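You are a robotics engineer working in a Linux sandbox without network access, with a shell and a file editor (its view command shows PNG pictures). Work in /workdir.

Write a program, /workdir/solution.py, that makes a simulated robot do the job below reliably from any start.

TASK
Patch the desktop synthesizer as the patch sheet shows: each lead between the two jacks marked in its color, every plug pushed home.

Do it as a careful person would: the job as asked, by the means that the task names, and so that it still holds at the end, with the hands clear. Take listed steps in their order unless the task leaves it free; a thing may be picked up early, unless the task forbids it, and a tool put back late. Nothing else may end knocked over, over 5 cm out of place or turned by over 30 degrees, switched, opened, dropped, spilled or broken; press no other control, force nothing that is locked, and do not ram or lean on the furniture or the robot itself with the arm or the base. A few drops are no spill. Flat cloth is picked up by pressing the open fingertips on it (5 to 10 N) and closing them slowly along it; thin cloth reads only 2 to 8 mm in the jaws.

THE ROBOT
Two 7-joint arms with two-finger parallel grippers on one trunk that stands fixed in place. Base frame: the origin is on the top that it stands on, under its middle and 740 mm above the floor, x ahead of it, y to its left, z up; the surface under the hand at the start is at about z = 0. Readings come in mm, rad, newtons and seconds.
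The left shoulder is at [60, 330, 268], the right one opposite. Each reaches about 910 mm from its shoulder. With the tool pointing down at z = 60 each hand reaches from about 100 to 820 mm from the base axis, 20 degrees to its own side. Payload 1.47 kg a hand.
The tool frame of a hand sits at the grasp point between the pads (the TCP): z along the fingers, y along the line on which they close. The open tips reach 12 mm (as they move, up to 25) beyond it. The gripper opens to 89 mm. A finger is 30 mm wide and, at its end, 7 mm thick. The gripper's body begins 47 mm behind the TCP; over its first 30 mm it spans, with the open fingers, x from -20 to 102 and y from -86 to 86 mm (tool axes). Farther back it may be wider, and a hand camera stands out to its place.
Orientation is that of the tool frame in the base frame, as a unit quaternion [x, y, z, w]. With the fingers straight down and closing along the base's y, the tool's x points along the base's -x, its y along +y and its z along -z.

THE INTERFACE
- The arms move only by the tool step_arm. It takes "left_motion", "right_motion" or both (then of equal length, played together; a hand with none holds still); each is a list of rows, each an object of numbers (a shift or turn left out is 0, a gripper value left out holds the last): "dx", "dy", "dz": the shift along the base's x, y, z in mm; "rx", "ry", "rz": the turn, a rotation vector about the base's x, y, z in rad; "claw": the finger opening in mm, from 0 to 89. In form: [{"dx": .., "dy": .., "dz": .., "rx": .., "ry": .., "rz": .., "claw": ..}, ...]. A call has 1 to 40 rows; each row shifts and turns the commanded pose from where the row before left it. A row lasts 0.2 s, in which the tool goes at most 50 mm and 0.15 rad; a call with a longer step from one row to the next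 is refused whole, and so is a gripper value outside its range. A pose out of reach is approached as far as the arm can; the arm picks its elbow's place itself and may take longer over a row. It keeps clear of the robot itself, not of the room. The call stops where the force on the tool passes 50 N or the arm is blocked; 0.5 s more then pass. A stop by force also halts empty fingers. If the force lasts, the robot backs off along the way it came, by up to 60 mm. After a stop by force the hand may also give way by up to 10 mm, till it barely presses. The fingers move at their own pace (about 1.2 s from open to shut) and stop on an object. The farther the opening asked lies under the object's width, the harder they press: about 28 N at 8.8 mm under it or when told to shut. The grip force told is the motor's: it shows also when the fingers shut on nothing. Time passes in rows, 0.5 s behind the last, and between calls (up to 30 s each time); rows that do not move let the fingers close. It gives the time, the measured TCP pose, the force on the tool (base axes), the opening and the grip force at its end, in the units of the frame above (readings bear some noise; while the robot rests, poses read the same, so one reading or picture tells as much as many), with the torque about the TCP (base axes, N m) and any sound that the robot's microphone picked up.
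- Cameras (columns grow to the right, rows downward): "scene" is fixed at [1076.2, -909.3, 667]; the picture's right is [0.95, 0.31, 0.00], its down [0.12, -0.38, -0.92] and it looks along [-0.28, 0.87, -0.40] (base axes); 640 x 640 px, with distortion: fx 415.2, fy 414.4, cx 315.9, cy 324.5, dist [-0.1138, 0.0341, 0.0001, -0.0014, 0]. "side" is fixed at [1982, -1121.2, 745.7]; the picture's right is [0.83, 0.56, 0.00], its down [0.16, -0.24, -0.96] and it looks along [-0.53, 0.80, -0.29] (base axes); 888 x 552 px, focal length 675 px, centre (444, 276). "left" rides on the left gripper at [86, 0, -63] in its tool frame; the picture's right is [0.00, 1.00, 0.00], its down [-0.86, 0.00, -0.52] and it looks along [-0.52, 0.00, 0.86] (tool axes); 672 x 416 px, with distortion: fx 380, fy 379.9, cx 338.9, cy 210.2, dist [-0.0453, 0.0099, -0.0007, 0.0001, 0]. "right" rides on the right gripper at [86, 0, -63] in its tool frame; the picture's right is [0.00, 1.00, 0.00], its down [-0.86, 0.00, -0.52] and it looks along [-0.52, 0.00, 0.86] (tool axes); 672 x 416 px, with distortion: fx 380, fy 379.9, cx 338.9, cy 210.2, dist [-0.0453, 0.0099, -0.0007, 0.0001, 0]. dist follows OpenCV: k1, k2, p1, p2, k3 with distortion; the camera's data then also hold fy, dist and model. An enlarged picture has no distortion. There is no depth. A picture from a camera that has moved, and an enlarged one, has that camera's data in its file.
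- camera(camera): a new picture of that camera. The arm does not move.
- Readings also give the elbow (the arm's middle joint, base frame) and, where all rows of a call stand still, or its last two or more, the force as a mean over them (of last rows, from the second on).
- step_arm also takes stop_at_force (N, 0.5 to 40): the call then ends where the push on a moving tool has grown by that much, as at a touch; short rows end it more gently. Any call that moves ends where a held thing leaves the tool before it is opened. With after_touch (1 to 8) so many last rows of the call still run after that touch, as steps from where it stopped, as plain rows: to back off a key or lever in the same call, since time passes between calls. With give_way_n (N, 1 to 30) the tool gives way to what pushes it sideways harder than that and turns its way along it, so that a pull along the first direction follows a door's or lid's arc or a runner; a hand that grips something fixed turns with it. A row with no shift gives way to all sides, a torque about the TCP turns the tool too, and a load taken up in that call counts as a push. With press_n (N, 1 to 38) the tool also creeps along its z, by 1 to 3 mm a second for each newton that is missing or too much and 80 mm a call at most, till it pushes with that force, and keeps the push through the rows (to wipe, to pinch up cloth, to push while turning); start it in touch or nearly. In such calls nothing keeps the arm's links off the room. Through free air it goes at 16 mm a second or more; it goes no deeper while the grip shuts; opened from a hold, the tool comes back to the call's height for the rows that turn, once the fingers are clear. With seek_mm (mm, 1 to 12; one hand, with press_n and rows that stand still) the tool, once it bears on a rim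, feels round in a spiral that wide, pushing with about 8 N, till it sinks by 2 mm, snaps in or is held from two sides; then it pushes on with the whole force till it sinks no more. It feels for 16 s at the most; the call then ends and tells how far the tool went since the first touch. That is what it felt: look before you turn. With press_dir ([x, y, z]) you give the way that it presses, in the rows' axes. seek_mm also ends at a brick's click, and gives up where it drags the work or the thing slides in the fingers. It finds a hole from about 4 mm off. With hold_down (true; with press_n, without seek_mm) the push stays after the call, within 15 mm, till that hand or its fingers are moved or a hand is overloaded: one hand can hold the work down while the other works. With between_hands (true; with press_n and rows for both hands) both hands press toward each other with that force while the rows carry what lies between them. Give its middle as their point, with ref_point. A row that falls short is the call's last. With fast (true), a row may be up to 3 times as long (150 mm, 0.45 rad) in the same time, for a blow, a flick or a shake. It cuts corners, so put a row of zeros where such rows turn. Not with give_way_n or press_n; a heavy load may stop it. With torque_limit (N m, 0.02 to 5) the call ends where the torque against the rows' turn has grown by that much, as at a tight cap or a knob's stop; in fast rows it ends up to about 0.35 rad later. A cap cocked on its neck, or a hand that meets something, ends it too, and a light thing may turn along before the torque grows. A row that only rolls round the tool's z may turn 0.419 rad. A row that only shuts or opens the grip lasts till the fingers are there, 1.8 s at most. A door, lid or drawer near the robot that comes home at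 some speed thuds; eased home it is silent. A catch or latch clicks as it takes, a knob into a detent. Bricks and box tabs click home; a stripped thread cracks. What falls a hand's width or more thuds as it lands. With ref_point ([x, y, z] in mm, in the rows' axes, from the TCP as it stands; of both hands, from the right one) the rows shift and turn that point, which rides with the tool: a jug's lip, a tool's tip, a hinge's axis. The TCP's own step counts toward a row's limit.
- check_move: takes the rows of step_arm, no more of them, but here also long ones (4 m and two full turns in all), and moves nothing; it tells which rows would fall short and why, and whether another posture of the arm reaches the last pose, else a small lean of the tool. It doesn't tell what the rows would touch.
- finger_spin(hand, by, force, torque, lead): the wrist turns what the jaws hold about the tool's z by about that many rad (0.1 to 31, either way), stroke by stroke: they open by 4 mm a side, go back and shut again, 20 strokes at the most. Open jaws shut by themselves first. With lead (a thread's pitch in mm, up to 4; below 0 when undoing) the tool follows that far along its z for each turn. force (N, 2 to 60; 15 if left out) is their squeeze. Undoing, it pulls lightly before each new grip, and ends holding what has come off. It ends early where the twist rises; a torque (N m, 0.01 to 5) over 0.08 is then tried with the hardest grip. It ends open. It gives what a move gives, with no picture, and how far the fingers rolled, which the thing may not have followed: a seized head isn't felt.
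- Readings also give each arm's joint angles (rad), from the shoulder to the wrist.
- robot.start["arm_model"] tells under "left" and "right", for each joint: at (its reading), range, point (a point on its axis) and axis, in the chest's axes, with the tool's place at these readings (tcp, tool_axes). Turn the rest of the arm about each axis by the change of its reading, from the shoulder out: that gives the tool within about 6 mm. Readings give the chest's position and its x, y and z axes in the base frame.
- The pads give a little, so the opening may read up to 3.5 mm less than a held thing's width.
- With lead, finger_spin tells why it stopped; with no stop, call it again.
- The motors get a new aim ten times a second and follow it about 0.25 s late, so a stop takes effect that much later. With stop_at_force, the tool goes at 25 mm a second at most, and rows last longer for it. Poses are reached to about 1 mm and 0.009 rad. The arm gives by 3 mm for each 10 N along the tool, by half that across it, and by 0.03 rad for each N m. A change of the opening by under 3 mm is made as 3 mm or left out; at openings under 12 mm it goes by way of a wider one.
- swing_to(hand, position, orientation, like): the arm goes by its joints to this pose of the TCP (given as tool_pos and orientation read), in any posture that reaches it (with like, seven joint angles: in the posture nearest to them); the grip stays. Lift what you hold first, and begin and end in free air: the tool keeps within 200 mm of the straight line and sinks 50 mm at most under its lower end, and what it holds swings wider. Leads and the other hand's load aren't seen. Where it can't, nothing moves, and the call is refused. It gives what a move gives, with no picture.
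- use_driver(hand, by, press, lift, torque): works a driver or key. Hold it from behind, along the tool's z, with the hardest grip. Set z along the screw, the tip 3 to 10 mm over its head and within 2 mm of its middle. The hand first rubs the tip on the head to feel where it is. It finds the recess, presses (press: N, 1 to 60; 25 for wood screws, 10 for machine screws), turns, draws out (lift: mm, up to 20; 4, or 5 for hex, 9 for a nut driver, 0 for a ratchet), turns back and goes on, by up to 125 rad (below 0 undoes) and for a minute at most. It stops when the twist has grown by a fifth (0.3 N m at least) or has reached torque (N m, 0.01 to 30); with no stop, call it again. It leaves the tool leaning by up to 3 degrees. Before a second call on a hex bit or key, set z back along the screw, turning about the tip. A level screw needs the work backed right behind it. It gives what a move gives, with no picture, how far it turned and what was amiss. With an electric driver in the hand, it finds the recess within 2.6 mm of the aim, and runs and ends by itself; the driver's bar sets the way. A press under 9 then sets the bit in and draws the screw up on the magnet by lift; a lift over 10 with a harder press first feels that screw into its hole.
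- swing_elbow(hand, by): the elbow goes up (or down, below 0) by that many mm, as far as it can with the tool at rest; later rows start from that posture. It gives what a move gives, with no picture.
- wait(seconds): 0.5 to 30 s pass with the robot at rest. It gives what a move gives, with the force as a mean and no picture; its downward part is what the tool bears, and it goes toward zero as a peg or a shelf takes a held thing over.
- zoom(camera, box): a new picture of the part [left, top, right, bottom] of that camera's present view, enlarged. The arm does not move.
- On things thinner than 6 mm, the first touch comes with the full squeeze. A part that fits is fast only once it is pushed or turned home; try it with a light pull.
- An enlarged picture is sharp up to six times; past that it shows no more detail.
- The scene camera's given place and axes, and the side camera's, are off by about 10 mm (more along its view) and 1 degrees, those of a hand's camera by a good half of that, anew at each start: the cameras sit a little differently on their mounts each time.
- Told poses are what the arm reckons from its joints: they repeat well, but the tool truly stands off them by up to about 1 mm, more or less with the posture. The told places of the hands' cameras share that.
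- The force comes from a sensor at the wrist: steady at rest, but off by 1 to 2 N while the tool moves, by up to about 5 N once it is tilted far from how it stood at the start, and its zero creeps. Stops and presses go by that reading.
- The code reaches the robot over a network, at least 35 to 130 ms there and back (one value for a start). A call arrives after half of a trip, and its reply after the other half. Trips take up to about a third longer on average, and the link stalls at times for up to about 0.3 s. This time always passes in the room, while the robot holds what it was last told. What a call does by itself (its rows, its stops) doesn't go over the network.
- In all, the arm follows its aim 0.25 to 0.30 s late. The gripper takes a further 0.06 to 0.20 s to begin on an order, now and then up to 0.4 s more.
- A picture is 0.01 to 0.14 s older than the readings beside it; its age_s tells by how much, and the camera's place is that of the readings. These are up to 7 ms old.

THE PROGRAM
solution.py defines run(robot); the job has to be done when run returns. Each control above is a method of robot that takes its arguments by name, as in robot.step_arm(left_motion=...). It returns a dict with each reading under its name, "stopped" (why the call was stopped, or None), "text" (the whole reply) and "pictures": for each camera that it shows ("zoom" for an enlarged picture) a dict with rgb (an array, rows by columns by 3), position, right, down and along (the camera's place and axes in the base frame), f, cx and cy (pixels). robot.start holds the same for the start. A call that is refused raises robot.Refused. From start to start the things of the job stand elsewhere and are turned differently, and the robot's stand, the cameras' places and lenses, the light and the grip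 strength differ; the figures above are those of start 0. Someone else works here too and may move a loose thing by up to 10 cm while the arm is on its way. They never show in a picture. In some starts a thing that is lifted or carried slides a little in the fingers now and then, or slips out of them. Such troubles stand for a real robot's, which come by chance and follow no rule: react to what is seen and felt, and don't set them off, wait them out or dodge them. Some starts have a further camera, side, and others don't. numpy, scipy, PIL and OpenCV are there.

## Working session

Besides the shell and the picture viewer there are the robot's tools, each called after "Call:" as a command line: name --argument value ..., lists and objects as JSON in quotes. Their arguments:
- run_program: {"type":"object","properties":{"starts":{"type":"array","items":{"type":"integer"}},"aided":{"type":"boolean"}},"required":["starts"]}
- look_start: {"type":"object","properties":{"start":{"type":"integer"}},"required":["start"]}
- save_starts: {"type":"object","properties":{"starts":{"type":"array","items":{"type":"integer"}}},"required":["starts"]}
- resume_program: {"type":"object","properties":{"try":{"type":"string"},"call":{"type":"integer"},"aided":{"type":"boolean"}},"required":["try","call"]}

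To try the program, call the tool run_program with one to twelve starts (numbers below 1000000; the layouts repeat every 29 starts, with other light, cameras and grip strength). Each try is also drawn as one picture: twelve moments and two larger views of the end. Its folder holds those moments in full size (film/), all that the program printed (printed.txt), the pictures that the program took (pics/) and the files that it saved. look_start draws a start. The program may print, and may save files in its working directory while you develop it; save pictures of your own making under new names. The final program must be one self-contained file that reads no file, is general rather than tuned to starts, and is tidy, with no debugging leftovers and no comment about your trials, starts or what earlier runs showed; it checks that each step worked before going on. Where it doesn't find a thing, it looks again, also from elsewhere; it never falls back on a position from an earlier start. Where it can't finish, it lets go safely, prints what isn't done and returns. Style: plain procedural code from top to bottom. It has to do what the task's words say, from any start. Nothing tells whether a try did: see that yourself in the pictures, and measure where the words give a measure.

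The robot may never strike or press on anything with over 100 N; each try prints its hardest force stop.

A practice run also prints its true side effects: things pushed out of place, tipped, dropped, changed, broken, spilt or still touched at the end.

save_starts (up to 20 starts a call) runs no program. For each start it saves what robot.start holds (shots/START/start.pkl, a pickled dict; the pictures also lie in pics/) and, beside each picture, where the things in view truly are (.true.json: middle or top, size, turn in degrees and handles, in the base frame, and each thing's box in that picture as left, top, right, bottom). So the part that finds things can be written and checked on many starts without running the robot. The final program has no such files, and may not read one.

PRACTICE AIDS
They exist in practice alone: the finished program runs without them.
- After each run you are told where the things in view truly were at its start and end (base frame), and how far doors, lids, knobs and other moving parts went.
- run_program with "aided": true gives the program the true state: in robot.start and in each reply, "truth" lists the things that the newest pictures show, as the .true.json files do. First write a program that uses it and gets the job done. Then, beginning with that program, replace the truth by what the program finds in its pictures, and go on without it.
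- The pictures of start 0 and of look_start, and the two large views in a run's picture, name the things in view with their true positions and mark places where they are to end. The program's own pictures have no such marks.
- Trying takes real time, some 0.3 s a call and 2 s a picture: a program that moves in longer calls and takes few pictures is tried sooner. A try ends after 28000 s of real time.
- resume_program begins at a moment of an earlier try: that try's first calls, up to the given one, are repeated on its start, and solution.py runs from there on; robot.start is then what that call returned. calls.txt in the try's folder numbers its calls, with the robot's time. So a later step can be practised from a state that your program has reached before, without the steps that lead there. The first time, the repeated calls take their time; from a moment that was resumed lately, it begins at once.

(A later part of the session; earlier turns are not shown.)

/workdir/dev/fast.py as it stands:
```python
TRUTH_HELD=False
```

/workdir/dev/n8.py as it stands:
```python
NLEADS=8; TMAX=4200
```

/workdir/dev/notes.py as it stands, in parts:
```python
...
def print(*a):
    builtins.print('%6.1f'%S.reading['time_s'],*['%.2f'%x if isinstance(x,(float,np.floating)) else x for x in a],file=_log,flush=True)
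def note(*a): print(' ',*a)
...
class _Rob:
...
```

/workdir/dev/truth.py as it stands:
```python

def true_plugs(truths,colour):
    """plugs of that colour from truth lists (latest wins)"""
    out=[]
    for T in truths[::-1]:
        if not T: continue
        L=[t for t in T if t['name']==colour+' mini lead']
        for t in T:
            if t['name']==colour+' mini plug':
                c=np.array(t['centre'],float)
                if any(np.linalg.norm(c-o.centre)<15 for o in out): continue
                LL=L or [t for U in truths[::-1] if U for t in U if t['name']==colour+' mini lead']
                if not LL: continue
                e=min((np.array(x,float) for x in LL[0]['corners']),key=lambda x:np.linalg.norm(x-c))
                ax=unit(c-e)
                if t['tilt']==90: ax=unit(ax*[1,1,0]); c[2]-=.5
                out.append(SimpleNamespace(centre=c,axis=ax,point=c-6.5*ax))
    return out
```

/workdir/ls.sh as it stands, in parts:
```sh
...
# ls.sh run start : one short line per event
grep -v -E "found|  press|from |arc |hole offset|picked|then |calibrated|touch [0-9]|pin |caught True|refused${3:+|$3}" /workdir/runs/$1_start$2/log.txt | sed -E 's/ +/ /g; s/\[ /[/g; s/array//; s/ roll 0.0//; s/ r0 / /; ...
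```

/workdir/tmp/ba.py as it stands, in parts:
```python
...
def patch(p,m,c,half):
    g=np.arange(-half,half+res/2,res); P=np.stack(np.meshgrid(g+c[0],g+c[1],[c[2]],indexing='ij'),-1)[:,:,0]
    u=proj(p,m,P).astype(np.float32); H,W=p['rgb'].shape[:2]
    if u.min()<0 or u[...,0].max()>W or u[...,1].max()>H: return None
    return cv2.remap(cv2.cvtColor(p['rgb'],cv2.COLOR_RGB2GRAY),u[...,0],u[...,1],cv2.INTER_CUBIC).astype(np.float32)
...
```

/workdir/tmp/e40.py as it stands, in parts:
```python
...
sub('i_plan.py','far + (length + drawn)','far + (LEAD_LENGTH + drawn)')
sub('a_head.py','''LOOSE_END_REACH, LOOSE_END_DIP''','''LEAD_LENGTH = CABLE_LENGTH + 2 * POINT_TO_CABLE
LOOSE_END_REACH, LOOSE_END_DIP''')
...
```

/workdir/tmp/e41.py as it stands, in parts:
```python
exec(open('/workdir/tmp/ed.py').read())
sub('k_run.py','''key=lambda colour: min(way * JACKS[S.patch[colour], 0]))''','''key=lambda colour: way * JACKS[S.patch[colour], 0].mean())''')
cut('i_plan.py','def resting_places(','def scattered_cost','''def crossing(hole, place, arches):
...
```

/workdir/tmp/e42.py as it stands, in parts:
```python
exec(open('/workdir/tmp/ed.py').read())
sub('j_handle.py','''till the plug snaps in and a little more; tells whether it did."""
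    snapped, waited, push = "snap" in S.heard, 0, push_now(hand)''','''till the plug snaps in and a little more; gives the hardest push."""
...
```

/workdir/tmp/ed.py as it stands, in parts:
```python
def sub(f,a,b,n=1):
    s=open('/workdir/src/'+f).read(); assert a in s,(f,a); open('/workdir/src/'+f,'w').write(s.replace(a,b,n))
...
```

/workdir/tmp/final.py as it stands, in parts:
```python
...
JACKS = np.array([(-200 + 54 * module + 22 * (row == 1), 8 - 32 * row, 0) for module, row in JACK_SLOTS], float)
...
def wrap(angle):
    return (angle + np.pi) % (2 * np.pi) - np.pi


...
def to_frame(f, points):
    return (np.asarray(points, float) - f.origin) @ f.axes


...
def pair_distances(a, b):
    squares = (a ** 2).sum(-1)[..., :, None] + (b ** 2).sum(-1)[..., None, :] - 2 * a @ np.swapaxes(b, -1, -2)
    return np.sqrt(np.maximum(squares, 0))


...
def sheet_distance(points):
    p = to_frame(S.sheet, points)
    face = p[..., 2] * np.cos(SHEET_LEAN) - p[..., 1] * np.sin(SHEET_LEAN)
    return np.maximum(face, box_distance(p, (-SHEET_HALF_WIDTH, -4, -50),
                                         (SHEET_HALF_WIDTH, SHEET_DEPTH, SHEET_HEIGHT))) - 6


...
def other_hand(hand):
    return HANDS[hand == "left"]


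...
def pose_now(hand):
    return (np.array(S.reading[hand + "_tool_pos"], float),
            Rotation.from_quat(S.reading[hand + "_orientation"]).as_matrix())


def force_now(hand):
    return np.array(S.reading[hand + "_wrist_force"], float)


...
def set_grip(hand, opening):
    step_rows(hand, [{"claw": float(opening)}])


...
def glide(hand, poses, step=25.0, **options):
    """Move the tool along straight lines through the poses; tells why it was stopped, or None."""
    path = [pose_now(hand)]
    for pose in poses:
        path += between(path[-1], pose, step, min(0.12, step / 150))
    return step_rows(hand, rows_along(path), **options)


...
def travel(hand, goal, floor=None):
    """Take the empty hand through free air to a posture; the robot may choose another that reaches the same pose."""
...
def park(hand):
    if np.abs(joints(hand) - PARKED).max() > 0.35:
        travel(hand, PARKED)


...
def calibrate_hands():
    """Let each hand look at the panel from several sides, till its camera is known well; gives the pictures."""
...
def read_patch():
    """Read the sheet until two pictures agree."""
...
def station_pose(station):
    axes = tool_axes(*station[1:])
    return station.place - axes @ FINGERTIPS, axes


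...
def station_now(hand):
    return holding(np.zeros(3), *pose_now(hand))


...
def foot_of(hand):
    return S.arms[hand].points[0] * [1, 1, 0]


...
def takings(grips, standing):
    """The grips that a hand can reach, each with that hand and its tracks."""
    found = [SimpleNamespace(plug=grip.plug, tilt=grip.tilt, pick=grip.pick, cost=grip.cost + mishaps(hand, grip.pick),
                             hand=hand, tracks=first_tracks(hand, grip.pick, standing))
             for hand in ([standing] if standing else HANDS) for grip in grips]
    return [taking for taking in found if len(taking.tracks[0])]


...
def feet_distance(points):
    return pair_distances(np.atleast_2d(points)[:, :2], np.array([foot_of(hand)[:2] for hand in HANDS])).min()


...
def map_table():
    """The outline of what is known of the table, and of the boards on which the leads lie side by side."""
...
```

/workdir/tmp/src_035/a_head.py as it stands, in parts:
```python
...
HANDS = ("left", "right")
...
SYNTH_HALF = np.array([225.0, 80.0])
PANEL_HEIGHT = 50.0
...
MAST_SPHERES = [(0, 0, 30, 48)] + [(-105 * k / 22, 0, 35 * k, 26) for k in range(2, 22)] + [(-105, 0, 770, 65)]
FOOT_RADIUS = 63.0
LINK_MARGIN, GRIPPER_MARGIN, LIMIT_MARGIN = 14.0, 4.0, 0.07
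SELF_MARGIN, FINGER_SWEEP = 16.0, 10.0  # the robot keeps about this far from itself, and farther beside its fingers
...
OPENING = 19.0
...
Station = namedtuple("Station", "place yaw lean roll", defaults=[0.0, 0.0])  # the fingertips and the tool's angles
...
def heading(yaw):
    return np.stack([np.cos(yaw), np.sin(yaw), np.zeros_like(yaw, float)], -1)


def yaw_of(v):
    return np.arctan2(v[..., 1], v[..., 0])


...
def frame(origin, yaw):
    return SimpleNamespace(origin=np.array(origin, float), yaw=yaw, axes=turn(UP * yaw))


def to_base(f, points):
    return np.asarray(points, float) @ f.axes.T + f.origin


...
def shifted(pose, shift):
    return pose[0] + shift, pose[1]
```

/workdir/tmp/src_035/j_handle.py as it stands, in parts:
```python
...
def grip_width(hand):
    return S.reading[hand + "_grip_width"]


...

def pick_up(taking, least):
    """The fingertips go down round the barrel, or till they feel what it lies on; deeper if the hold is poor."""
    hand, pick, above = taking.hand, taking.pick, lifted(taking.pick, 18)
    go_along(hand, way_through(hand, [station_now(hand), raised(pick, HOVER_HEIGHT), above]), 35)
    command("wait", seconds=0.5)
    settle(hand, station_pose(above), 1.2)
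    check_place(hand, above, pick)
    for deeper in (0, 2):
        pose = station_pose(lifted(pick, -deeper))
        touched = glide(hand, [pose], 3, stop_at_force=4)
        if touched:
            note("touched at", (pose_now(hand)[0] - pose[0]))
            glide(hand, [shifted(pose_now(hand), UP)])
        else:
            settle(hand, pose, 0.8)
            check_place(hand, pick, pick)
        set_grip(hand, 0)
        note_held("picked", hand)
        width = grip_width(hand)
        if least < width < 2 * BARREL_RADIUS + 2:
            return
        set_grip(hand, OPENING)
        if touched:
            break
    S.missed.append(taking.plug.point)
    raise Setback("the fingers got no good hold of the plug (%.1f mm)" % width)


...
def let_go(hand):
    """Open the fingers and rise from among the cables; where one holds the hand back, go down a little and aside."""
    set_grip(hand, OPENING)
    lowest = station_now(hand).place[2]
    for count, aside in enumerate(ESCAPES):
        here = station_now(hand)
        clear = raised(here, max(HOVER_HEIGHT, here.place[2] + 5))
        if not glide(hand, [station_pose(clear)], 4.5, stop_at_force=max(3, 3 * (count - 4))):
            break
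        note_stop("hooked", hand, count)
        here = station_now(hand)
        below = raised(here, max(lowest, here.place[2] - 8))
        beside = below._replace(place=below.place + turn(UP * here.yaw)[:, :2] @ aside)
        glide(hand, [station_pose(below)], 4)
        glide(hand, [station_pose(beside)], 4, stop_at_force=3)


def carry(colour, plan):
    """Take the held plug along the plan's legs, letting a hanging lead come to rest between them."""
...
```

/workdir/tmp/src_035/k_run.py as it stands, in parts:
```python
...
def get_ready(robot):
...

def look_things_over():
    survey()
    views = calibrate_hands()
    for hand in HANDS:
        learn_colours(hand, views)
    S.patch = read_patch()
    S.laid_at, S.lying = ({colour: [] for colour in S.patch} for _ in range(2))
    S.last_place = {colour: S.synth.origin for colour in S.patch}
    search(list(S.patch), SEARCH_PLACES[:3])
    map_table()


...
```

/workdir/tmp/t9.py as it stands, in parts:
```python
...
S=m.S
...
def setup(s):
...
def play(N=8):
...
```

```bash
cd /workdir && ./b.sh dev/truth.py && cat tmp/t9.py; sed -n '/^def calibrate(/,$p' src/e_synth.py; sed -n '/^def fit_synth/,/^def calibrate(/p' src/e_synth.py
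```

```text
import sys,os; sys.path.insert(0,'/workdir')
import pickle,time,glob,numpy as np,cv2,json
import solution as m
from types import SimpleNamespace as NS
np.set_printoptions(precision=1,suppress=True,linewidth=170)
S=m.S
exec('\n'.join(l for l in open('/workdir/dev/notes.py').read().split('def note_held')[0].split('def describe')[1:]).join(['def describe','']),m.__dict__)
L=pickle.load(open('/workdir/tmp/layouts.pkl','rb'))
RL=pickle.load(open('/workdir/tmp/layouts_real.pkl','rb'))
import copy
def setup(s):
    d=copy.deepcopy(RL.get(s) or L[s])
    m.get_ready(NS(start=pickle.load(open(f'/workdir/shots/{s}/start.pkl','rb'))))
    S.synth,S.sheet,S.patch=d['synth'],d['sheet'],d['patch']; S.free_height=190; S.lying=d['lying']
    for c,p in S.lying.items():
        if len(p)==1: p.append(NS(point=p[0].point-294*p[0].axis,axis=-p[0].axis))
    def lane(c,a,b,w):
        A,B=S.lying[a],S.lying[b]
        S.lying[c]=[NS(point=p.point+w*(min(B,key=lambda o:np.linalg.norm(o.point-p.point)).point-p.point),axis=p.axis) for p in A]
    if s not in RL: lane('pink','yellow','blue',.5); lane('white','yellow','blue',-.5); lane('purple','red','green',-1)
    for P in S.lying.values():
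        for p in P: p.beyond=0
    m.map_table()
    S.laid_at={c:[] for c in S.patch}
    S.reading=dict(S.reading)
    for h in m.HANDS: S.reading[h+'_joint angles']=m.PARKED
def play(N=8):
    for c in m.lead_order()[:N]:
        for k in range(4):
            if not m.loose_count(c): break
            t=time.time(); p=m.choose_plan(c,S.lying[c])
            print(c[:3] if k==0 else '|',p and m.describe(p).replace('array','').replace('  ',' '),'%.0fs'%(time.time()-t),end='\n' if p is None or k==3 or p.jack is not None and m.loose_count(c)==1 else ' ')
            if p is None: break
            S.reading[p.taking.hand+'_joint angles']=p.posture; S.reading[m.other_hand(p.taking.hand)+'_joint angles']=m.PARKED
            if p.jack is None: S.lying[c]=p.laid; S.laid_at[c].append(p.laid[0].point); continue
            S.seated[p.jack]=c
            S.lying[c]=p.laid
        for j in S.patch[c]: S.seated[j]=c
        S.lying[c]=[]
if __name__=='__main__':
  for s in map(int,sys.argv[1:]):
    setup(s); print('start',s,'feet',np.array([m.to_frame(S.synth,m.foot_of(h)) for h in m.HANDS])[:,:2].ravel().round())
    play(int(os.environ.get('N',8)))
def calibrate(views):
    """Fit the cameras' mounts and the synthesizer's place to the jacks; each picture's own place is a little unsure."""
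    seen = [(view, spots) for view in views for spots in [fit_synth(view, S.synth)[1]] if spots]
    if min(sum(view.hand == hand for view, _ in seen) for hand in HANDS) < 3:
        return False

    def mounts(x):
        return dict(zip(HANDS, x[3:15].reshape(2, 6) * MOUNT_SPREAD))

    def misfit(x):
        synth, mount, own = nudged(S.synth, x), mounts(x), x[15:].reshape(-1, 6) * POSE_SPREAD
        errors = [spot_errors(*pair, synth, mount[pair[0].hand] + shift).ravel() for pair, shift in zip(seen, own)]
        return np.r_[np.arcsinh(np.concatenate(errors) / 0.2), x[3:]]

    fit = least_squares(misfit, np.zeros(15 + 6 * len(seen)))
    S.synth, S.mount = nudged(S.synth, fit.x), mounts(fit.x)
    note("calibrated", len(seen), S.synth.origin, *[np.r_[x[:3], 1000 * x[3:]] for x in S.mount.values()], "own", fit.x[15:].std())
    return np.median(np.abs(fit.fun)) < 1.5
def fit_synth(view, guess, reaches=(20, 6)):
    """The synthesizer's place that fits the jacks in the picture, and the jacks that agree with it."""
    synth, spots = guess, {}
    for reach in reaches:
        spots = spot_jacks(view, synth, reach)
        if len(spots) < 3:
            return guess, {}
        fit = least_squares(lambda x: spot_errors(view, spots, nudged(synth, x)).ravel(), np.zeros(3), loss="soft_l1")
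        synth = nudged(synth, fit.x)
    errors = np.linalg.norm(spot_errors(view, spots, synth), axis=1)
    return synth, {jack: spots[jack] for jack, error in zip(spots, errors) if error < 2.5}


def find_synth(views, centre=(330, 0), reach=300, yaws=np.radians(np.arange(0, 360, 4))):
    """The synthesizer's place and the jacks seen on it, from the picture that shows it best."""
    fits = [fit_synth(view, guess) for guess in synth_guesses(views, centre, reach, yaws) for view in views]
    return max(fits, key=lambda fit: len(fit[1]))


def calibrate(views):
```

```bash
cd /workdir && cat > tmp/q2.py <<'E'
from t9 import *
for s in range(29):
    setup(s); F=np.array([m.to_frame(S.synth,m.foot_of(h)) for h in m.HANDS])[:,:2]
    d=m.pair_distances(F,m.JACKS[:,:2]).min(1)
    mid=min(np.linalg.norm(F-m.JACKS[S.patch[c],:2].mean(0),axis=1).min() for c in S.patch)
    sh=m.to_frame(S.synth,S.sheet.origin)
    B=[m.to_frame(S.synth,np.c_[b[:,0],np.zeros(len(b))]) for b in S.boards]
    print(s,F.ravel().round(),'jack',d.round(),'mid %.0f'%mid,'mast',m.to_frame(S.synth,[0,0,0])[:2].round(),'sheet',sh[:2].round(),round(np.degrees(m.wrap(S.sheet.yaw-S.synth.yaw))),[round(np.abs(b[:,0]).min()) for b in B])
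E
cd tmp && python3 q2.py
```

```text
0 [ 215.  347. -445.  342.] jack [341. 415.] mid 382 mast [-116.  405.] sheet [-63. 115.] 1 [239, 267]
1 [-531. -140.  128. -184.] jack [341. 128.] mid 151 mast [-205. -222.] sheet [-50. 163.] -7 [266, 231]
2 [ 437.  299. -218.  377.] jack [390. 370.] mid 404 mast [117. 398.] sheet [126. 130.] -6 [246, 225]
3 [-488. -216.  171. -189.] jack [330. 133.] mid 171 mast [-156. -262.] sheet [-55. 116.] 1 [242, 267]
4 [-192. -204.  462. -116.] jack [148. 290.] mid 181 mast [ 143. -219.] sheet [ 39. 167.] 7 [241, 234]
5 [ 290.  366. -369.  338.] jack [375. 371.] mid 412 mast [-42. 412.] sheet [-35. 136.] 3 [264, 260]
6 [-503. -193.  157. -176.] jack [333. 122.] mid 155 mast [-172. -244.] sheet [ -0. 125.] 7 [245, 257]
7 [ 234.  423. -417.  314.] jack [418. 375.] mid 417 mast [-101.  427.] sheet [-88. 157.] 7 [218, 234]
8 [-506. -153.  153. -181.] jack [321. 127.] mid 158 mast [-179. -227.] sheet [-62. 164.] -13 [242, 256]
9 [-511. -170.  148. -200.] jack [331. 146.] mid 174 mast [-184. -245.] sheet [ 32. 145.] 8 [248, 254]
10 [ 344.  338. -311.  418.] jack [370. 425.] mid 424 mast [ 24. 438.] sheet [-10. 168.] -11 [255, 229]
11 [ 337.  341. -320.  400.] jack [369. 411.] mid 423 mast [ 14. 431.] sheet [-13. 150.] -2 [248, 250]
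12 [-204. -196.  454. -147.] jack [140. 291.] mid 174 mast [ 130. -231.] sheet [-84. 149.] 6 [269, 238]
13 [-528. -124.  129. -189.] jack [335. 133.] mid 157 mast [-205. -216.] sheet [-11. 173.] 1 [263, 228]
14 [ 353.  410. -302.  325.] jack [439. 333.] mid 372 mast [ 18. 427.] sheet [ 87. 162.] 7 [223, 244]
15 [-517. -173.  142. -202.] jack [338. 147.] mid 173 mast [-190. -247.] sheet [ 34. 131.] 4 [264, 248]
16 [ 214.  367. -445.  319.] jack [361. 396.] mid 401 mast [-120.  403.] sheet [  0. 150.] 0 [259, 240]
17 [ 347.  407. -309.  332.] jack [433. 342.] mid 381 mast [ 13. 429.] sheet [-33. 133.] 5 [243, 234]
18 [ 317.  343. -343.  350.] jack [363. 370.] mid 411 mast [-12. 406.] sheet [ 41. 127.] -3 [258, 250]
19 [ 288.  376. -372.  346.] jack [384. 379.] mid 420 mast [-45. 421.] sheet [ -4. 171.] -4 [255, 258]
20 [ 351.  301. -300.  410.] jack [340. 414.] mid 396 mast [ 35. 415.] sheet [ -0. 150.] 0 [240, 208]
21 [ 217.  347. -442.  379.] jack [341. 443.] mid 382 mast [-110.  423.] sheet [  0. 150.] 0 [255, 247]
22 [ 352.  524. -307.  488.] jack [545. 491.] mid 529 mast [ 20. 566.] sheet [ -0. 150.] 0 [204, 324]
23 [ 396.  400. -262.  356.] jack [448. 354.] mid 391 mast [ 63. 438.] sheet [ -0. 150.] 0 [247, 272]
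24 [ 361.  368. -299.  358.] jack [404. 364.] mid 403 mast [ 30. 423.] sheet [ -0. 150.] 0 [253, 273]
25 [-208. -184.  452. -155.] jack [128. 291.] mid 163 mast [ 124. -229.] sheet [ 61. 159.] -2 [279, 248]
26 [-493. -149.  166. -176.] jack [308. 121.] mid 158 mast [-166. -223.] sheet [ 87. 146.] -1 [241, 256]
27 [-510. -184.  150. -212.] jack [335. 159.] mid 186 mast [-183. -258.] sheet [ 24. 147.] -5 [244, 255]
28 [-520. -190.  140. -193.] jack [347. 138.] mid 164 mast [-190. -251.] sheet [  0. 150.] 0 [270, 239]
```

```bash
cd /workdir && cat tmp/tl.py; cat tmp/ed.py; grep -h -c . runs/035*/printed.txt | tr '\n' ' '; grep -h "lead:" runs/03[345]*/printed.txt | sed -E 's/The [a-z]+ lead: //; s/[0-9.]+ mm//' | cut -c1-70 | sort | uniq -c | sort -rn; ls -d runs/03[2-5]* | tr '\n' ' '
```

```text
import re,glob,sys,numpy as np,collections
rows=[]
for f in sorted(glob.glob('runs/03[1-9]_start*/log.txt')):
    cur=None;pl=None
    for l in open(f):
        w=l.replace('[',' ').replace(']',' ').split()
        if len(w)<2: continue
        if w[1]=='then' and w[2] in 'lr': pl=int(w[5][1:]); n=0
        if w[1]=='pin' and pl is not None and w[3]!='None':
            x,y,z=map(float,w[3:6]); cur=[pl,np.degrees(np.arctan2(x+11,z-22)),n,'miss']; rows.append(cur); n+=1
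        if w[1]=='from' and cur: cur[3]='ok'
        if 'does not turn' in l: cur[3]='jam'
for lo,hi in((0,40),(40,50),(50,55),(55,60),(60,63),(63,66),(66,69),(69,90)):
    print(lo,hi,'first',dict(collections.Counter(r[3] for r in rows if lo<=r[1]<hi and r[2]==0)),'later',dict(collections.Counter(r[3] for r in rows if lo<=r[1]<hi and r[2]>0)))
for lo,hi in((0,50),(50,60),(60,70)):
    R=[r for r in rows if lo<=r[0]<hi and r[2]==0]; print('planned',lo,hi,len(R),np.percentile([r[1]-r[0] for r in R],[5,50,95]).round(),dict(collections.Counter(r[3] for r in R)))
def sub(f,a,b,n=1):
    s=open('/workdir/src/'+f).read(); assert a in s,(f,a); open('/workdir/src/'+f,'w').write(s.replace(a,b,n))
def cut(f,a,b,new):
    s=open('/workdir/src/'+f).read(); i=s.index(a); j=s.index(b,i) if b else len(s); open('/workdir/src/'+f,'w').write(s[:i]+new+s[j:])
0 0 0 0 0 0 0 0 0 0 0 0 runs/032_start300 runs/033_start300 runs/034_start325 runs/034_start326 runs/034_start328 runs/034_start330 runs/034_start333 runs/034_start334 runs/034_start335 runs/034_start337 runs/034_start338 runs/034_start344 runs/034_start345 runs/034_start346 runs/035_start349 runs/035_start351 runs/035_start352 runs/035_start354 runs/035_start356 runs/035_start357 runs/035_start360 runs/035_start361 runs/035_start363 runs/035_start374 runs/035_start375 runs/035_start376 
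```

```bash
cd /workdir && python3 tmp/tl.py; for r in 034 035; do echo $r; grep -h "lead:" runs/$r*/log.txt | sed -E 's/.*The [a-z]+ lead: //; s/[0-9.]+ mm//' | cut -c1-70 | sort | uniq -c | sort -rn; done; grep -h " then [lr] " runs/03[45]*/log.txt | awk '{print $6, $7}' | sed 's/r-/r/' | sort | uniq -c | sort -rn | head -20
```

```text
0 40 first {'ok': 4} later {'ok': 26, 'miss': 7}
40 50 first {'ok': 65, 'miss': 6} later {'ok': 3, 'miss': 2}
50 55 first {'ok': 266, 'miss': 7, 'jam': 1} later {'miss': 5, 'ok': 12}
55 60 first {'ok': 128, 'miss': 14} later {'miss': 6, 'ok': 4}
60 63 first {'ok': 27, 'miss': 3} later {'ok': 2, 'miss': 1}
63 66 first {'miss': 6, 'ok': 19, 'jam': 1} later {'miss': 7}
66 69 first {'ok': 9, 'miss': 1, 'jam': 2} later {'miss': 3, 'jam': 2, 'ok': 1}
69 90 first {'miss': 5, 'jam': 4, 'ok': 2} later {'ok': 2, 'miss': 7}
planned 0 50 18 [-1.  2.  6.] {'ok': 18}
planned 50 60 449 [-7. -2.  4.] {'ok': 420, 'miss': 28, 'jam': 1}
planned 60 70 103 [-12.  -4.   5.] {'ok': 82, 'miss': 14, 'jam': 7}
034
     10 the fingers got no good hold of the plug ()
      8 no way to take the pink lead
      5 the pink plug is not where it was
      4 the fingers have no good hold of the plug ()
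      3 the plug does not turn in the fingers
      2 the pin did not find the jack
      2 no way to take the blue lead
      1 the purple plug is not where it was
      1 the plug lies too flat in the fingers
      1 the plug did not go home
      1 the orange plug is not where it was
      1 the hand was stopped: stopped in row 2 (left hand): the force on the t
      1 the arm did not get there
      1 no way to take the yellow lead
      1 no way to take the white lead
035
      5 the plug does not turn in the fingers
      5 the fingers got no good hold of the plug ()
      4 the fingers have no good hold of the plug ()
      1 the pin did not find the jack
      1 the hand was stopped: stopped in row 6 (right hand): the force on the 
    218 t55 r0
     65 t66 r0
     57 t54 r0
     22 t55 r16
     12 t65 r0
      8 t54 r16
      6 t41 r0
      4 t66 r16
      2 t55 r15
      2 t40 r0
      2 t38 r0
      1 t66 r32
      1 t65 r16
      1 t61 r0
      1 t55 r17
      1 t42 r0
      1 t38 r9
      1 t37 r17
```

```bash
cd /workdir && cp -r src tmp/src_035b && python3 - <<'E'
exec(open('/workdir/tmp/ed.py').read())
sub('a_head.py','FOOT_RADIUS = 63.0\n','FOOT_ROOM = 150.0  # from the jacks, so that no cable leans on an arm\n')
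sub('k_run.py','''def look_things_over():''','''def make_room():
    """Slide the synthesizer back a little if it stands so near an arm's foot that a cable could come to lean on that.
    Tells whether it was moved."""
    back = heading(S.synth.yaw + np.pi / 2)
    rear = to_base(S.synth, [[u, SYNTH_HALF[1], -PANEL_HEIGHT] for u in np.linspace(-SYNTH_HALF[0], SYNTH_HALF[0], 19)])
    shift = min(FOOT_ROOM - feet_distance(to_base(S.synth, JACKS)), sheet_distance(rear).min(), 25)
    before = to_base(S.synth, [0, -SYNTH_HALF[1] - 25, -PANEL_HEIGHT / 2])
    pushes = [SimpleNamespace(plug=None, tilt=0, cost=0, pick=Station(before, yaw_of(way * back))) for way in (1, -1)]
    push = min(takings(pushes, None) if shift > 8 else [], key=lambda push: push.tracks[2].min(), default=None)
    if push is None:
        return False
    hand, start = push.hand, station_pose(push.pick)
    park(other_hand(hand))
    travel(hand, push.tracks[0][push.tracks[2].argmin()])
    if not glide(hand, [start], 10, stop_at_force=6):
        glide(hand, [shifted(start, (10 + shift) * back)], 2, stop_at_force=20)
        moved = (pose_now(hand)[0] - start[0]) @ back - 10
        note("pushed", hand, shift, moved, force_now(hand))
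        S.synth = frame(S.synth.origin + max(moved, 0) * back, S.synth.yaw)
        glide(hand, [start], 5)
    let_go(hand)
    return True


def look_things_over():''')
sub('k_run.py','''    S.patch = read_patch()
''','''    S.patch = read_patch()
    if make_room():
        calibrate_hands()
''')
sub('j_handle.py','''def pick_up(taking, least):''','''def open_fingers(hand):
    """Open them, and wider where a cable is caught in their links."""
    set_grip(hand, OPENING)
    if grip_width(hand) > OPENING + 3:
        set_grip(hand, min(grip_width(hand) + 20, 60))


def pick_up(taking, least):''')
sub('j_handle.py','''        set_grip(hand, OPENING)
        if touched:
            break''','''        set_grip(hand, OPENING)
        if touched or width > OPENING:
            break''')
sub('j_handle.py','''    set_grip(hand, OPENING)
    lowest = station_now(hand).place[2]''','''    open_fingers(hand)
    lowest = station_now(hand).place[2]''')
sub('j_handle.py','''        glide(hand, [station_pose(beside)], 4, stop_at_force=3)
''','''        glide(hand, [station_pose(beside)], 4, stop_at_force=3)
    if grip_width(hand) > OPENING + 3:
        set_grip(hand, OPENING)
''')
E
grep -n FOOT_RADIUS src/*; cat > dev/room.py <<'E'

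def run(robot):
    get_ready(robot)
    look_things_over()
    print({c:len(p) for c,p in S.lying.items()}, S.synth.origin.round(1), round(np.degrees(S.synth.yaw),1))
    for hand in HANDS: park(hand)
E
./d.sh dev/n8.py dev/fast.py dev/room.py; cat d.sh; sed -n 1,200p dev/notes.py | head -90
```

```text
src/h_plug.py:111:    return np.minimum(room_at(points), pair_distances(points[:, :2], feet).min(1) - FOOT_RADIUS)
#!/bin/sh
cd /workdir; cat src/[a-k]_*.py dev/truth.py dev/notes.py "$@" > solution.py; python3 -c "import ast;ast.parse(open('solution.py').read())"

# ---- dev only
import pickle, builtins, os, re, time
np.set_printoptions(precision=1,suppress=True,linewidth=170)
_log=open('log.txt','w'); os.makedirs('views',exist_ok=True); _T0=time.time()
START=int(re.search(r'start(\d+)',os.getcwd()).group(1)) if 'start' in os.getcwd() else None
def print(*a):
    builtins.print('%6.1f'%S.reading['time_s'],*['%.2f'%x if isinstance(x,(float,np.floating)) else x for x in a],file=_log,flush=True)
def note(*a): print(' ',*a)
def note_if(c,*a):
    if c: note(*a)
class _Rob:
    def __init__(s,r): s.r=r; s.truth=None
    def __getattr__(s,k):
        f=getattr(s.r,k)
        if k in('camera','zoom','step_arm','swing_to','wait'):
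            def g(**a):
                x=f(**a); s.truth=x.get('truth') or s.truth
                if 'heard' in x['text'] and 'snap' not in x['text']: note('SOUND',[l for l in x['text'].splitlines() if 'heard' in l])
                if x.get('stopped') and 'changed by as much' not in x['stopped']: note('STOP',x['stopped'])
                return x
            return g
        return f
_make_view=make_view
def make_view(hand,picture):
    v=_make_view(hand,picture); v.truth=S.robot.truth; v.time=S.reading['time_s']; return v
_K=[0]
def note_view(kind,*views,**k):
    vs=[SimpleNamespace(**{**vars(v),'rgb':cv2.imencode('.jpg',v.rgb[...,::-1],[1,97,cv2.IMWRITE_JPEG_SAMPLING_FACTOR,cv2.IMWRITE_JPEG_SAMPLING_FACTOR_444])[1]}) for v in views]
    pickle.dump(dict(k,views=vs,synth=S.synth,sheet=S.sheet,mount=S.mount,seated=dict(S.seated),lens=S.lens,lying=S.lying,patch=S.patch,table=getattr(S,'table',None),boards=getattr(S,'boards',None),reading={k:v for k,v in S.reading.items() if k not in('pictures',)}),open('views/%04d_%s.pkl'%(S.reading['time_s'],kind),'wb'))
    if not os.path.exists('views/tables.pkl'): pickle.dump({h:{c:t.astype(np.float16) for c,t in T.items()} for h,T in S.colour_table.items()},open('views/tables.pkl','wb'))
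def describe(p):
    if p.jack is None: return 'move %s %.2f roll %.1f %s'%(p.taking.hand,p.cost,p.taking.pick.roll,[to_frame(S.synth,l.point)[:2].round() for l in p.laid])
    rel=lambda y:round(np.degrees(wrap(y-S.synth.yaw)))
    return '%s j%d %.1f t%d r%d yaw %d H %d %s'%(p.taking.hand[0],p.jack,p.cost,np.degrees(p.taking.tilt),np.degrees(p.taking.pick.roll),rel(p.yaw),max(x[0][2] for x in p.legs[0]),'' if not p.laid else 'rest %s %d'%(to_frame(S.synth,p.laid[0].point).round().astype(int),rel(yaw_of(p.laid[0].axis))))
def show(p): return '%.2f %s y%d d%d'%(p.score,to_frame(S.synth,p.point).round().astype(int),np.degrees(wrap(yaw_of(p.axis)-S.synth.yaw)),np.degrees(dip_of(p)))
def note_held(tag,hand,ahead=None):
    t=''
    if 'truth' in S.robot.start and TRUTH_HELD:
        S.robot.camera(camera=hand); p,R=pose_now(hand)
        T=[t for t in S.robot.truth or [] if t['name'].endswith('mini plug') and np.linalg.norm(t['centre']-p)<55]
        if T: x=min(T,key=lambda t:np.linalg.norm(t['centre']-p-R@[-4,0,30])); t='T tilt %d %s z%d'%(x['tilt'],R.T@(x['centre']-p),x['centre'][2])
    a=heading(station_now(hand)[1]); note(tag,t,'F',force_now(hand)@np.c_[a,np.cross(a,UP),UP],'w%.1f'%S.reading[hand+'_grip_width'])
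TRUTH_HELD=True
def note_seen(colour,p,old):
    T=true_plugs([S.robot.truth],colour); t=''
    if T:
        q=min(T,key=lambda q:np.linalg.norm(p.point-q.point)); e=p.point-q.point
        t='err %s %d deg'%(np.array([e@q.axis,e@np.cross(UP,q.axis),e[2]]),np.degrees(np.arccos(min(1,p.axis@q.axis))))
    note('seen',p.score,to_frame(S.synth,p.point),'yaw %d dip %d'%(np.degrees(wrap(yaw_of(p.axis)-S.synth.yaw)),np.degrees(dip_of(p))),'off %d'%np.linalg.norm(p.point-old.point),t)
def note_scene(name):
    c=S.robot.start['pictures']['scene']; P=to_base(S.synth,[[u,v,z] for u in(-330,330) for v in(-270,80) for z in(-50,150)])
    d=(P-c['position'])@np.c_[c['right'],c['down'],c['along']]; px=np.array([c['cx'],c['cy']])+c['f']*d[:,:2]/d[:,2:]
    lo,hi=np.clip(px.min(0),0,600),np.clip(px.max(0),40,640)
    cv2.imwrite('s%04d_%s.jpg'%(S.reading['time_s'],name),S.robot.zoom(camera='scene',box=[int(x) for x in(*lo,*hi)])['pictures']['zoom']['rgb'][...,::-1])
    note('==',name,len(S.seated),'real %d cpu %d'%(time.time()-_T0,time.process_time()))
def _far(plan,c0):
    if 'truth' not in S.robot.start or not plan.laid: return None
    c=S.robot.start['pictures']['scene']; d=(c0-c['position'])@np.c_[c['right'],c['down'],c['along']]; px=np.array([c['cx'],c['cy']])+c['f']*d[:2]/d[2]
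    lo,hi=np.clip(px-45,0,580),np.clip(px+45,60,640); S.robot.zoom(camera='scene',box=[int(x) for x in(*lo,*hi)])
    T=[t for t in S.robot.truth or [] if t['name']==S.colour+' mini plug' and np.linalg.norm(t['centre']-c0)<140 and np.linalg.norm(t['centre']-pose_now(plan.taking.hand)[0])>60]
    return min(T,key=lambda t:np.linalg.norm(t['centre']-c0)) if T else None
HANG=0
def note_hang(plan):
    st=station_now(plan.taking.hand); out=[]
    for k in range(HANG):
        t=_far(plan,st.place-65*heading(st.yaw)-265*UP)
        if t: out.append(((t['centre']-st.place)@turn(UP*st.yaw)).round().astype(int).tolist())
        command('wait',seconds=0.5)
    if HANG: note('hang',out)
def note_far(plan):
    t=HANG and plan.laid and _far(plan,plan.laid[-1].point)
    if t: note('far',to_frame(S.synth,t['centre']).round(),'tilt',t['tilt'])
_carry_out=carry_out
def carry_out(colour,plan):
    S.colour=colour; _carry_out(colour,plan)
_run=run
def run(robot):
    try: _run(_Rob(robot))
    except Exception as e:
        if type(e).__name__=='Enough': return print('enough')
        import traceback; print(traceback.format_exc())
def note_stop(tag,hand,*a):
    note(tag,*a,to_frame(S.synth,station_now(hand).place).round(),'F',force_now(hand),(S.reading['stopped'] or '')[:90].split('): ')[-1])
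    if tag=='hooked' or len(S.seated)>1: note_scene(tag)
```

```bash
cd /workdir && python3 - <<'E'
exec(open('/workdir/tmp/ed.py').read())
sub('a_head.py','FOOT_ROOM = 150.0  # from the jacks, so that no cable leans on an arm\n','FOOT_RADIUS, FOOT_ROOM = 63.0, 150.0  # an arm\'s foot, and how far the jacks should be from its middle\n')
E
./b.sh dev/truth.py; cat > tmp/q3.py <<'E'
from t9 import *
for s in map(int,sys.argv[1:]):
    setup(s); back=m.heading(S.synth.yaw+np.pi/2)
    rear=m.to_base(S.synth,[[u,80,-50] for u in np.linspace(-225,225,19)])
    sh=min(150-m.feet_distance(m.to_base(S.synth,m.JACKS)),m.sheet_distance(rear).min(),25)
    print('start',s,'shift %.0f'%sh)
    if sh>8:
        S.synth=m.frame(S.synth.origin+sh*back,S.synth.yaw); m.map_table(); play(8)
E
cd tmp; (python3 q3.py 1 3 6 25 > q3a.txt &  python3 q3.py 8 13 26 28 > q3b.txt; wait); cat q3a.txt q3b.txt | cut -c1-200
```

```text
start 1 shift 22
whi r j15 6.1 t66 r0 yaw 60 H 345 rest [ -95 -194 -41] -140 9s | l j18 2.0 t55 r0 yaw 160 H 149  0s
blu r j17 4.0 t55 r0 yaw 80 H 470 rest [ -62 -164 -41] -150 5s | l j11 0.9 t55 r0 yaw -140 H 135  0s
pur r j13 3.6 t55 r0 yaw 20 H 364 rest [-145 -30  9] -170 5s | r j12 1.4 t55 r0 yaw 160 H 135  0s
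pin r j9 5.3 t55 r0 yaw 60 H 470 rest [-240 -130 -41] -160 5s | r j14 2.3 t55 r0 yaw 60 H 225  0s
gre r j7 3.6 t55 r0 yaw 60 H 345 rest [-278 -164 -41] -150 5s | l j10 2.0 t55 r0 yaw 20 H 175  0s
yel r j3 6.2 t66 r0 yaw 60 H 540 rest [-289 -162 -41] -140 9s | l j8 1.8 t55 r0 yaw 20 H 217  0s
ora r j4 4.9 t55 r0 yaw -80 H 345 rest [-348  18 -32] 160 8s | r j5 1.4 t55 r0 yaw 160 H 224  0s
red r j2 1.9 t55 r0 yaw 20 H 345 rest [-332 -100 -32] -150 10s | r j1 0.4 t55 r0 yaw -140 H 135  0s
start 3 shift 17
whi move right 5.90 roll 0.0 [([279., 112.])] 11s | r j15 4.3 t55 r0 yaw 60 H 345 rest [-116 -164 -41] -150 0s | r j18 2.1 t55 r0 yaw 20 H 150  0s
blu r j11 3.5 t55 r-16 yaw 60 H 345 rest [-127 -162 -41] -140 7s | l j17 1.7 t55 r0 yaw -140 H 217  0s
pur r j13 4.4 t66 r0 yaw 20 H 365 rest [-145 -30  9] -170 6s | r j12 1.2 t55 r0 yaw -160 H 172  0s
pin r j9 5.7 t65 r0 yaw 80 H 540 rest [-203 -194 -41] -140 6s | r j14 2.2 t55 r0 yaw 60 H 225  0s
gre r j7 4.1 t55 r0 yaw 60 H 345 rest [-278 -164 -32] -150 7s | r j10 1.3 t55 r0 yaw 160 H 225  0s
yel r j3 5.5 t66 r0 yaw 120 H 540 rest [ -16 -210 -41] -60 8s | l j8 1.3 t55 r0 yaw 20 H 217  0s
ora r j4 3.9 t55 r0 yaw -80 H 345 rest [-348  18 -32] 160 10s | r j5 1.3 t55 r0 yaw 160 H 224  0s
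red r j2 1.7 t55 r0 yaw 20 H 345 rest [-284 -157 -32] -130 9s | r j1 0.3 t55 r0 yaw -140 H 135  0s
start 6 shift 13
whi move right 6.90 roll 0.0 [([269., 127.])] 9s | r j15 5.0 t55 r0 yaw 80 H 345 rest [ -95 -194 -41] -140 0s | l j18 2.0 t55 r0 yaw 160 H 150  0s
blu r j17 4.3 t55 r0 yaw 80 H 345 rest [ -41 -194 -41] -140 6s | l j11 0.9 t55 r0 yaw -140 H 135  0s
pur r j13 4.0 t55 r0 yaw 20 H 365 rest [-145 -30  9] -170 6s | r j12 1.3 t55 r0 yaw -180 H 172  0s
pin r j9 5.7 t54 r0 yaw 60 H 470 rest [-224 -164 -41] -150 6s | r j14 2.3 t55 r0 yaw 60 H 225  0s
gre r j7 4.3 t54 r0 yaw 60 H 345 rest [-278 -164 -32] -150 6s | r j10 1.5 t55 r0 yaw 160 H 225  0s
yel r j3 5.3 t55 r-16 yaw 120 H 540 rest [ -16 -210 -41] -60 8s | l j8 1.3 t55 r0 yaw 20 H 217  0s
ora r j4 4.9 t66 r0 yaw -80 H 345 rest [-348  18 -32] 160 11s | r j5 1.4 t55 r0 yaw 160 H 224  0s
red r j2 1.8 t55 r0 yaw 20 H 345 rest [-284 -157 -32] -130 11s | r j1 0.4 t55 r0 yaw -140 H 135  0s
start 25 shift 22
red move left 3.99 roll 0.0 [([-329., 153.])] 10s | l j1 2.7 t55 r0 yaw 120 H 345 rest [ -14 -164 -41] -30 0s | r j2 1.0 t55 r0 yaw -40 H 135  0s
ora l j5 4.7 t66 r0 yaw 160 H 540 rest [ 16 -178 -41] -60 9s | r j4 0.7 t55 r0 yaw -60 H 225  0s
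yel l j8 3.8 t55 r0 yaw 20 H 345 rest [ -38 -207 -41] -90 8s | r j3 1.3 t55 r0 yaw -60 H 225  0s
gre l j10 6.0 t66 r0 yaw 160 H 540 rest [ 154 -157 -41] -50 7s | r j7 1.2 t55 r0 yaw -80 H 225  0s
pin l j14 2.2 t55 r0 yaw 60 H 345 rest [ -16 -210 -41] -120 5s | r j9 0.8 t55 r0 yaw -100 H 217  0s
pur move left 5.55 roll 0.0 [([-369., 146.])] 10s | l j13 4.1 t55 r0 yaw 160 H 540 rest [ 208 -157 -41] -50 0s | l j12 1.0 t55 r0 yaw -40 H 215  0s
blu l j17 3.4 t55 r0 yaw 40 H 345 rest [ -41 -194 -41] -140 8s | l j11 2.8 t55 r-16 yaw -80 H 225  1s
whi l j18 3.0 t55 r0 yaw 160 H 345 rest [ 316 -157 -32] -50 8s | r j15 2.2 t55 r16 yaw -100 H 224  0s
start 8 shift 23
whi move right 6.34 roll 0.0 [([289., 103.])] 9s | r j15 4.8 t55 r0 yaw 60 H 345 rest [-132 -130 -41] -160 0s | r j18 2.1 t55 r0 yaw 20 H 150  0s
blu r j17 3.6 t54 r0 yaw 80 H 345 rest [ -41 -194 -41] -140 6s | l j11 0.9 t55 r0 yaw -140 H 135  0s
pur r j13 3.7 t55 r0 yaw 20 H 365 rest [-145 -30  9] -170 6s | r j12 1.2 t55 r0 yaw -180 H 172  0s
pin r j9 5.3 t54 r0 yaw 60 H 470 rest [-224 -163 -41] -150 5s | r j14 2.2 t55 r0 yaw 60 H 225  0s
gre r j7 4.1 t54 r0 yaw 60 H 345 rest [-278 -164 -32] -150 6s | r j10 1.6 t55 r0 yaw 160 H 225  0s
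yel r j8 5.4 t54 r-17 yaw 20 H 470 rest [-203 -130 -41] -140 8s | r j3 1.2 t55 r0 yaw -160 H 135  0s
ora r j4 3.6 t54 r0 yaw -80 H 345 rest [-348  18 -32] 160 10s | r j5 1.3 t55 r0 yaw 160 H 224  0s
red r j2 1.8 t55 r0 yaw 20 H 345 rest [-311 -130 -32] -140 9s | r j1 0.4 t55 r0 yaw -140 H 135  0s
start 13 shift 17
whi move right 5.95 roll 0.0 [([287., 153.])] 10s | r j15 4.8 t55 r0 yaw 60 H 345 rest [-116 -164 -41] -150 1s | r j18 2.0 t55 r16 yaw 20 H 150  0s
blu r j17 4.3 t55 r0 yaw 80 H 540 rest [ -62 -164 -41] -150 5s | l j11 0.9 t55 r0 yaw -140 H 135  0s
pur r j13 3.6 t54 r0 yaw 20 H 365 rest [-145 -30  9] -170 5s | r j12 1.3 t55 r0 yaw 160 H 135  0s
pin r j9 5.6 t55 r0 yaw 60 H 470 rest [-240 -130 -41] -160 6s | r j14 2.3 t55 r0 yaw 60 H 225  0s
gre r j7 3.8 t54 r0 yaw 60 H 345 rest [-278 -164 -41] -150 6s | l j10 1.9 t55 r0 yaw 20 H 175  0s
yel r j8 5.4 t55 r-17 yaw 20 H 470 rest [-203 -130 -41] -140 6s | l j3 1.2 t55 r0 yaw -120 H 135  0s
ora r j5 5.8 t66 r0 yaw 20 H 345 rest [-304 -29 -32] -170 7s | r j4 0.6 t55 r0 yaw -140 H 172  0s
red r j2 2.9 t65 r0 yaw 20 H 345 rest [-332 -100 -32] -150 8s | r j1 0.4 t55 r0 yaw -140 H 135  0s
start 26 shift 25
whi r j15 6.6 t66 r0 yaw 60 H 345 rest [-132 -130 -41] -160 8s | r j18 1.9 t55 r0 yaw 20 H 150  0s
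blu r j17 3.7 t55 r0 yaw 80 H 400 rest [ -41 -194 -41] -140 5s | l j11 0.9 t55 r0 yaw -140 H 135  0s
pur r j13 3.7 t55 r0 yaw 20 H 365 rest [-145 -30  9] -170 6s | r j12 1.2 t55 r0 yaw -180 H 172  0s
pin r j9 5.4 t55 r0 yaw 60 H 540 rest [-224 -164 -41] -150 5s | r j14 2.2 t55 r0 yaw 60 H 225  0s
gre r j7 4.2 t55 r0 yaw 60 H 345 rest [-294 -130 -32] -160 6s | r j10 1.4 t55 r0 yaw 160 H 225  0s
yel r j3 5.9 t66 r0 yaw 120 H 540 rest [ -16 -210 -41] -60 7s | l j8 1.3 t55 r0 yaw 20 H 217  0s
ora r j4 4.1 t55 r0 yaw -80 H 345 rest [-348  18 -32] 160 9s | r j5 1.3 t55 r0 yaw 160 H 224  0s
red r j2 1.8 t55 r0 yaw 20 H 345 rest [-311 -130 -32] -140 9s | r j1 0.4 t55 r0 yaw -140 H 135  0s
start 28 shift 12
whi r j15 5.7 t66 r0 yaw 60 H 345 rest [ -95 -194 -41] -140 7s | l j18 2.0 t55 r0 yaw 160 H 150  0s
blu r j17 3.5 t55 r0 yaw 80 H 345 rest [ -41 -194 -41] -140 5s | l j11 0.9 t55 r0 yaw -140 H 135  0s
pur r j13 3.4 t55 r0 yaw 20 H 365 rest [-145 -30  9] -170 6s | r j12 1.3 t55 r0 yaw -180 H 172  0s
pin r j9 5.2 t55 r0 yaw 60 H 540 rest [-224 -164 -41] -150 6s | r j14 2.3 t55 r0 yaw 60 H 225  0s
gre r j7 4.2 t55 r0 yaw 80 H 345 rest [-257 -194 -41] -140 6s | l j10 2.0 t55 r0 yaw 20 H 187  0s
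yel r j8 6.4 t66 r0 yaw 20 H 540 rest [-203 -130 -41] -140 11s | r j3 1.1 t55 r0 yaw -160 H 135  0s
ora r j4 4.2 t55 r0 yaw -80 H 345 rest [-358 -19 -32] 170 11s | r j5 1.3 t55 r0 yaw 160 H 224  0s
red r j2 1.8 t55 r0 yaw 20 H 345 rest [-311 -130 -32] -140 11s | r j1 0.4 t55 r0 yaw -140 H 135  0s
```

```bash
cd /workdir && ./d.sh dev/n8.py dev/fast.py dev/room.py; python3 - <<'E'
s=open('/workdir/solution.py').read()
# the dev wrapper must wrap the test's run
s+='''
_run2=run
def run(robot):
    try: _run2(_Rob(robot))
    except Exception:
        import traceback; print(traceback.format_exc())
'''
open('/workdir/solution.py','w').write(s)
E
```

```text
(no output)
```

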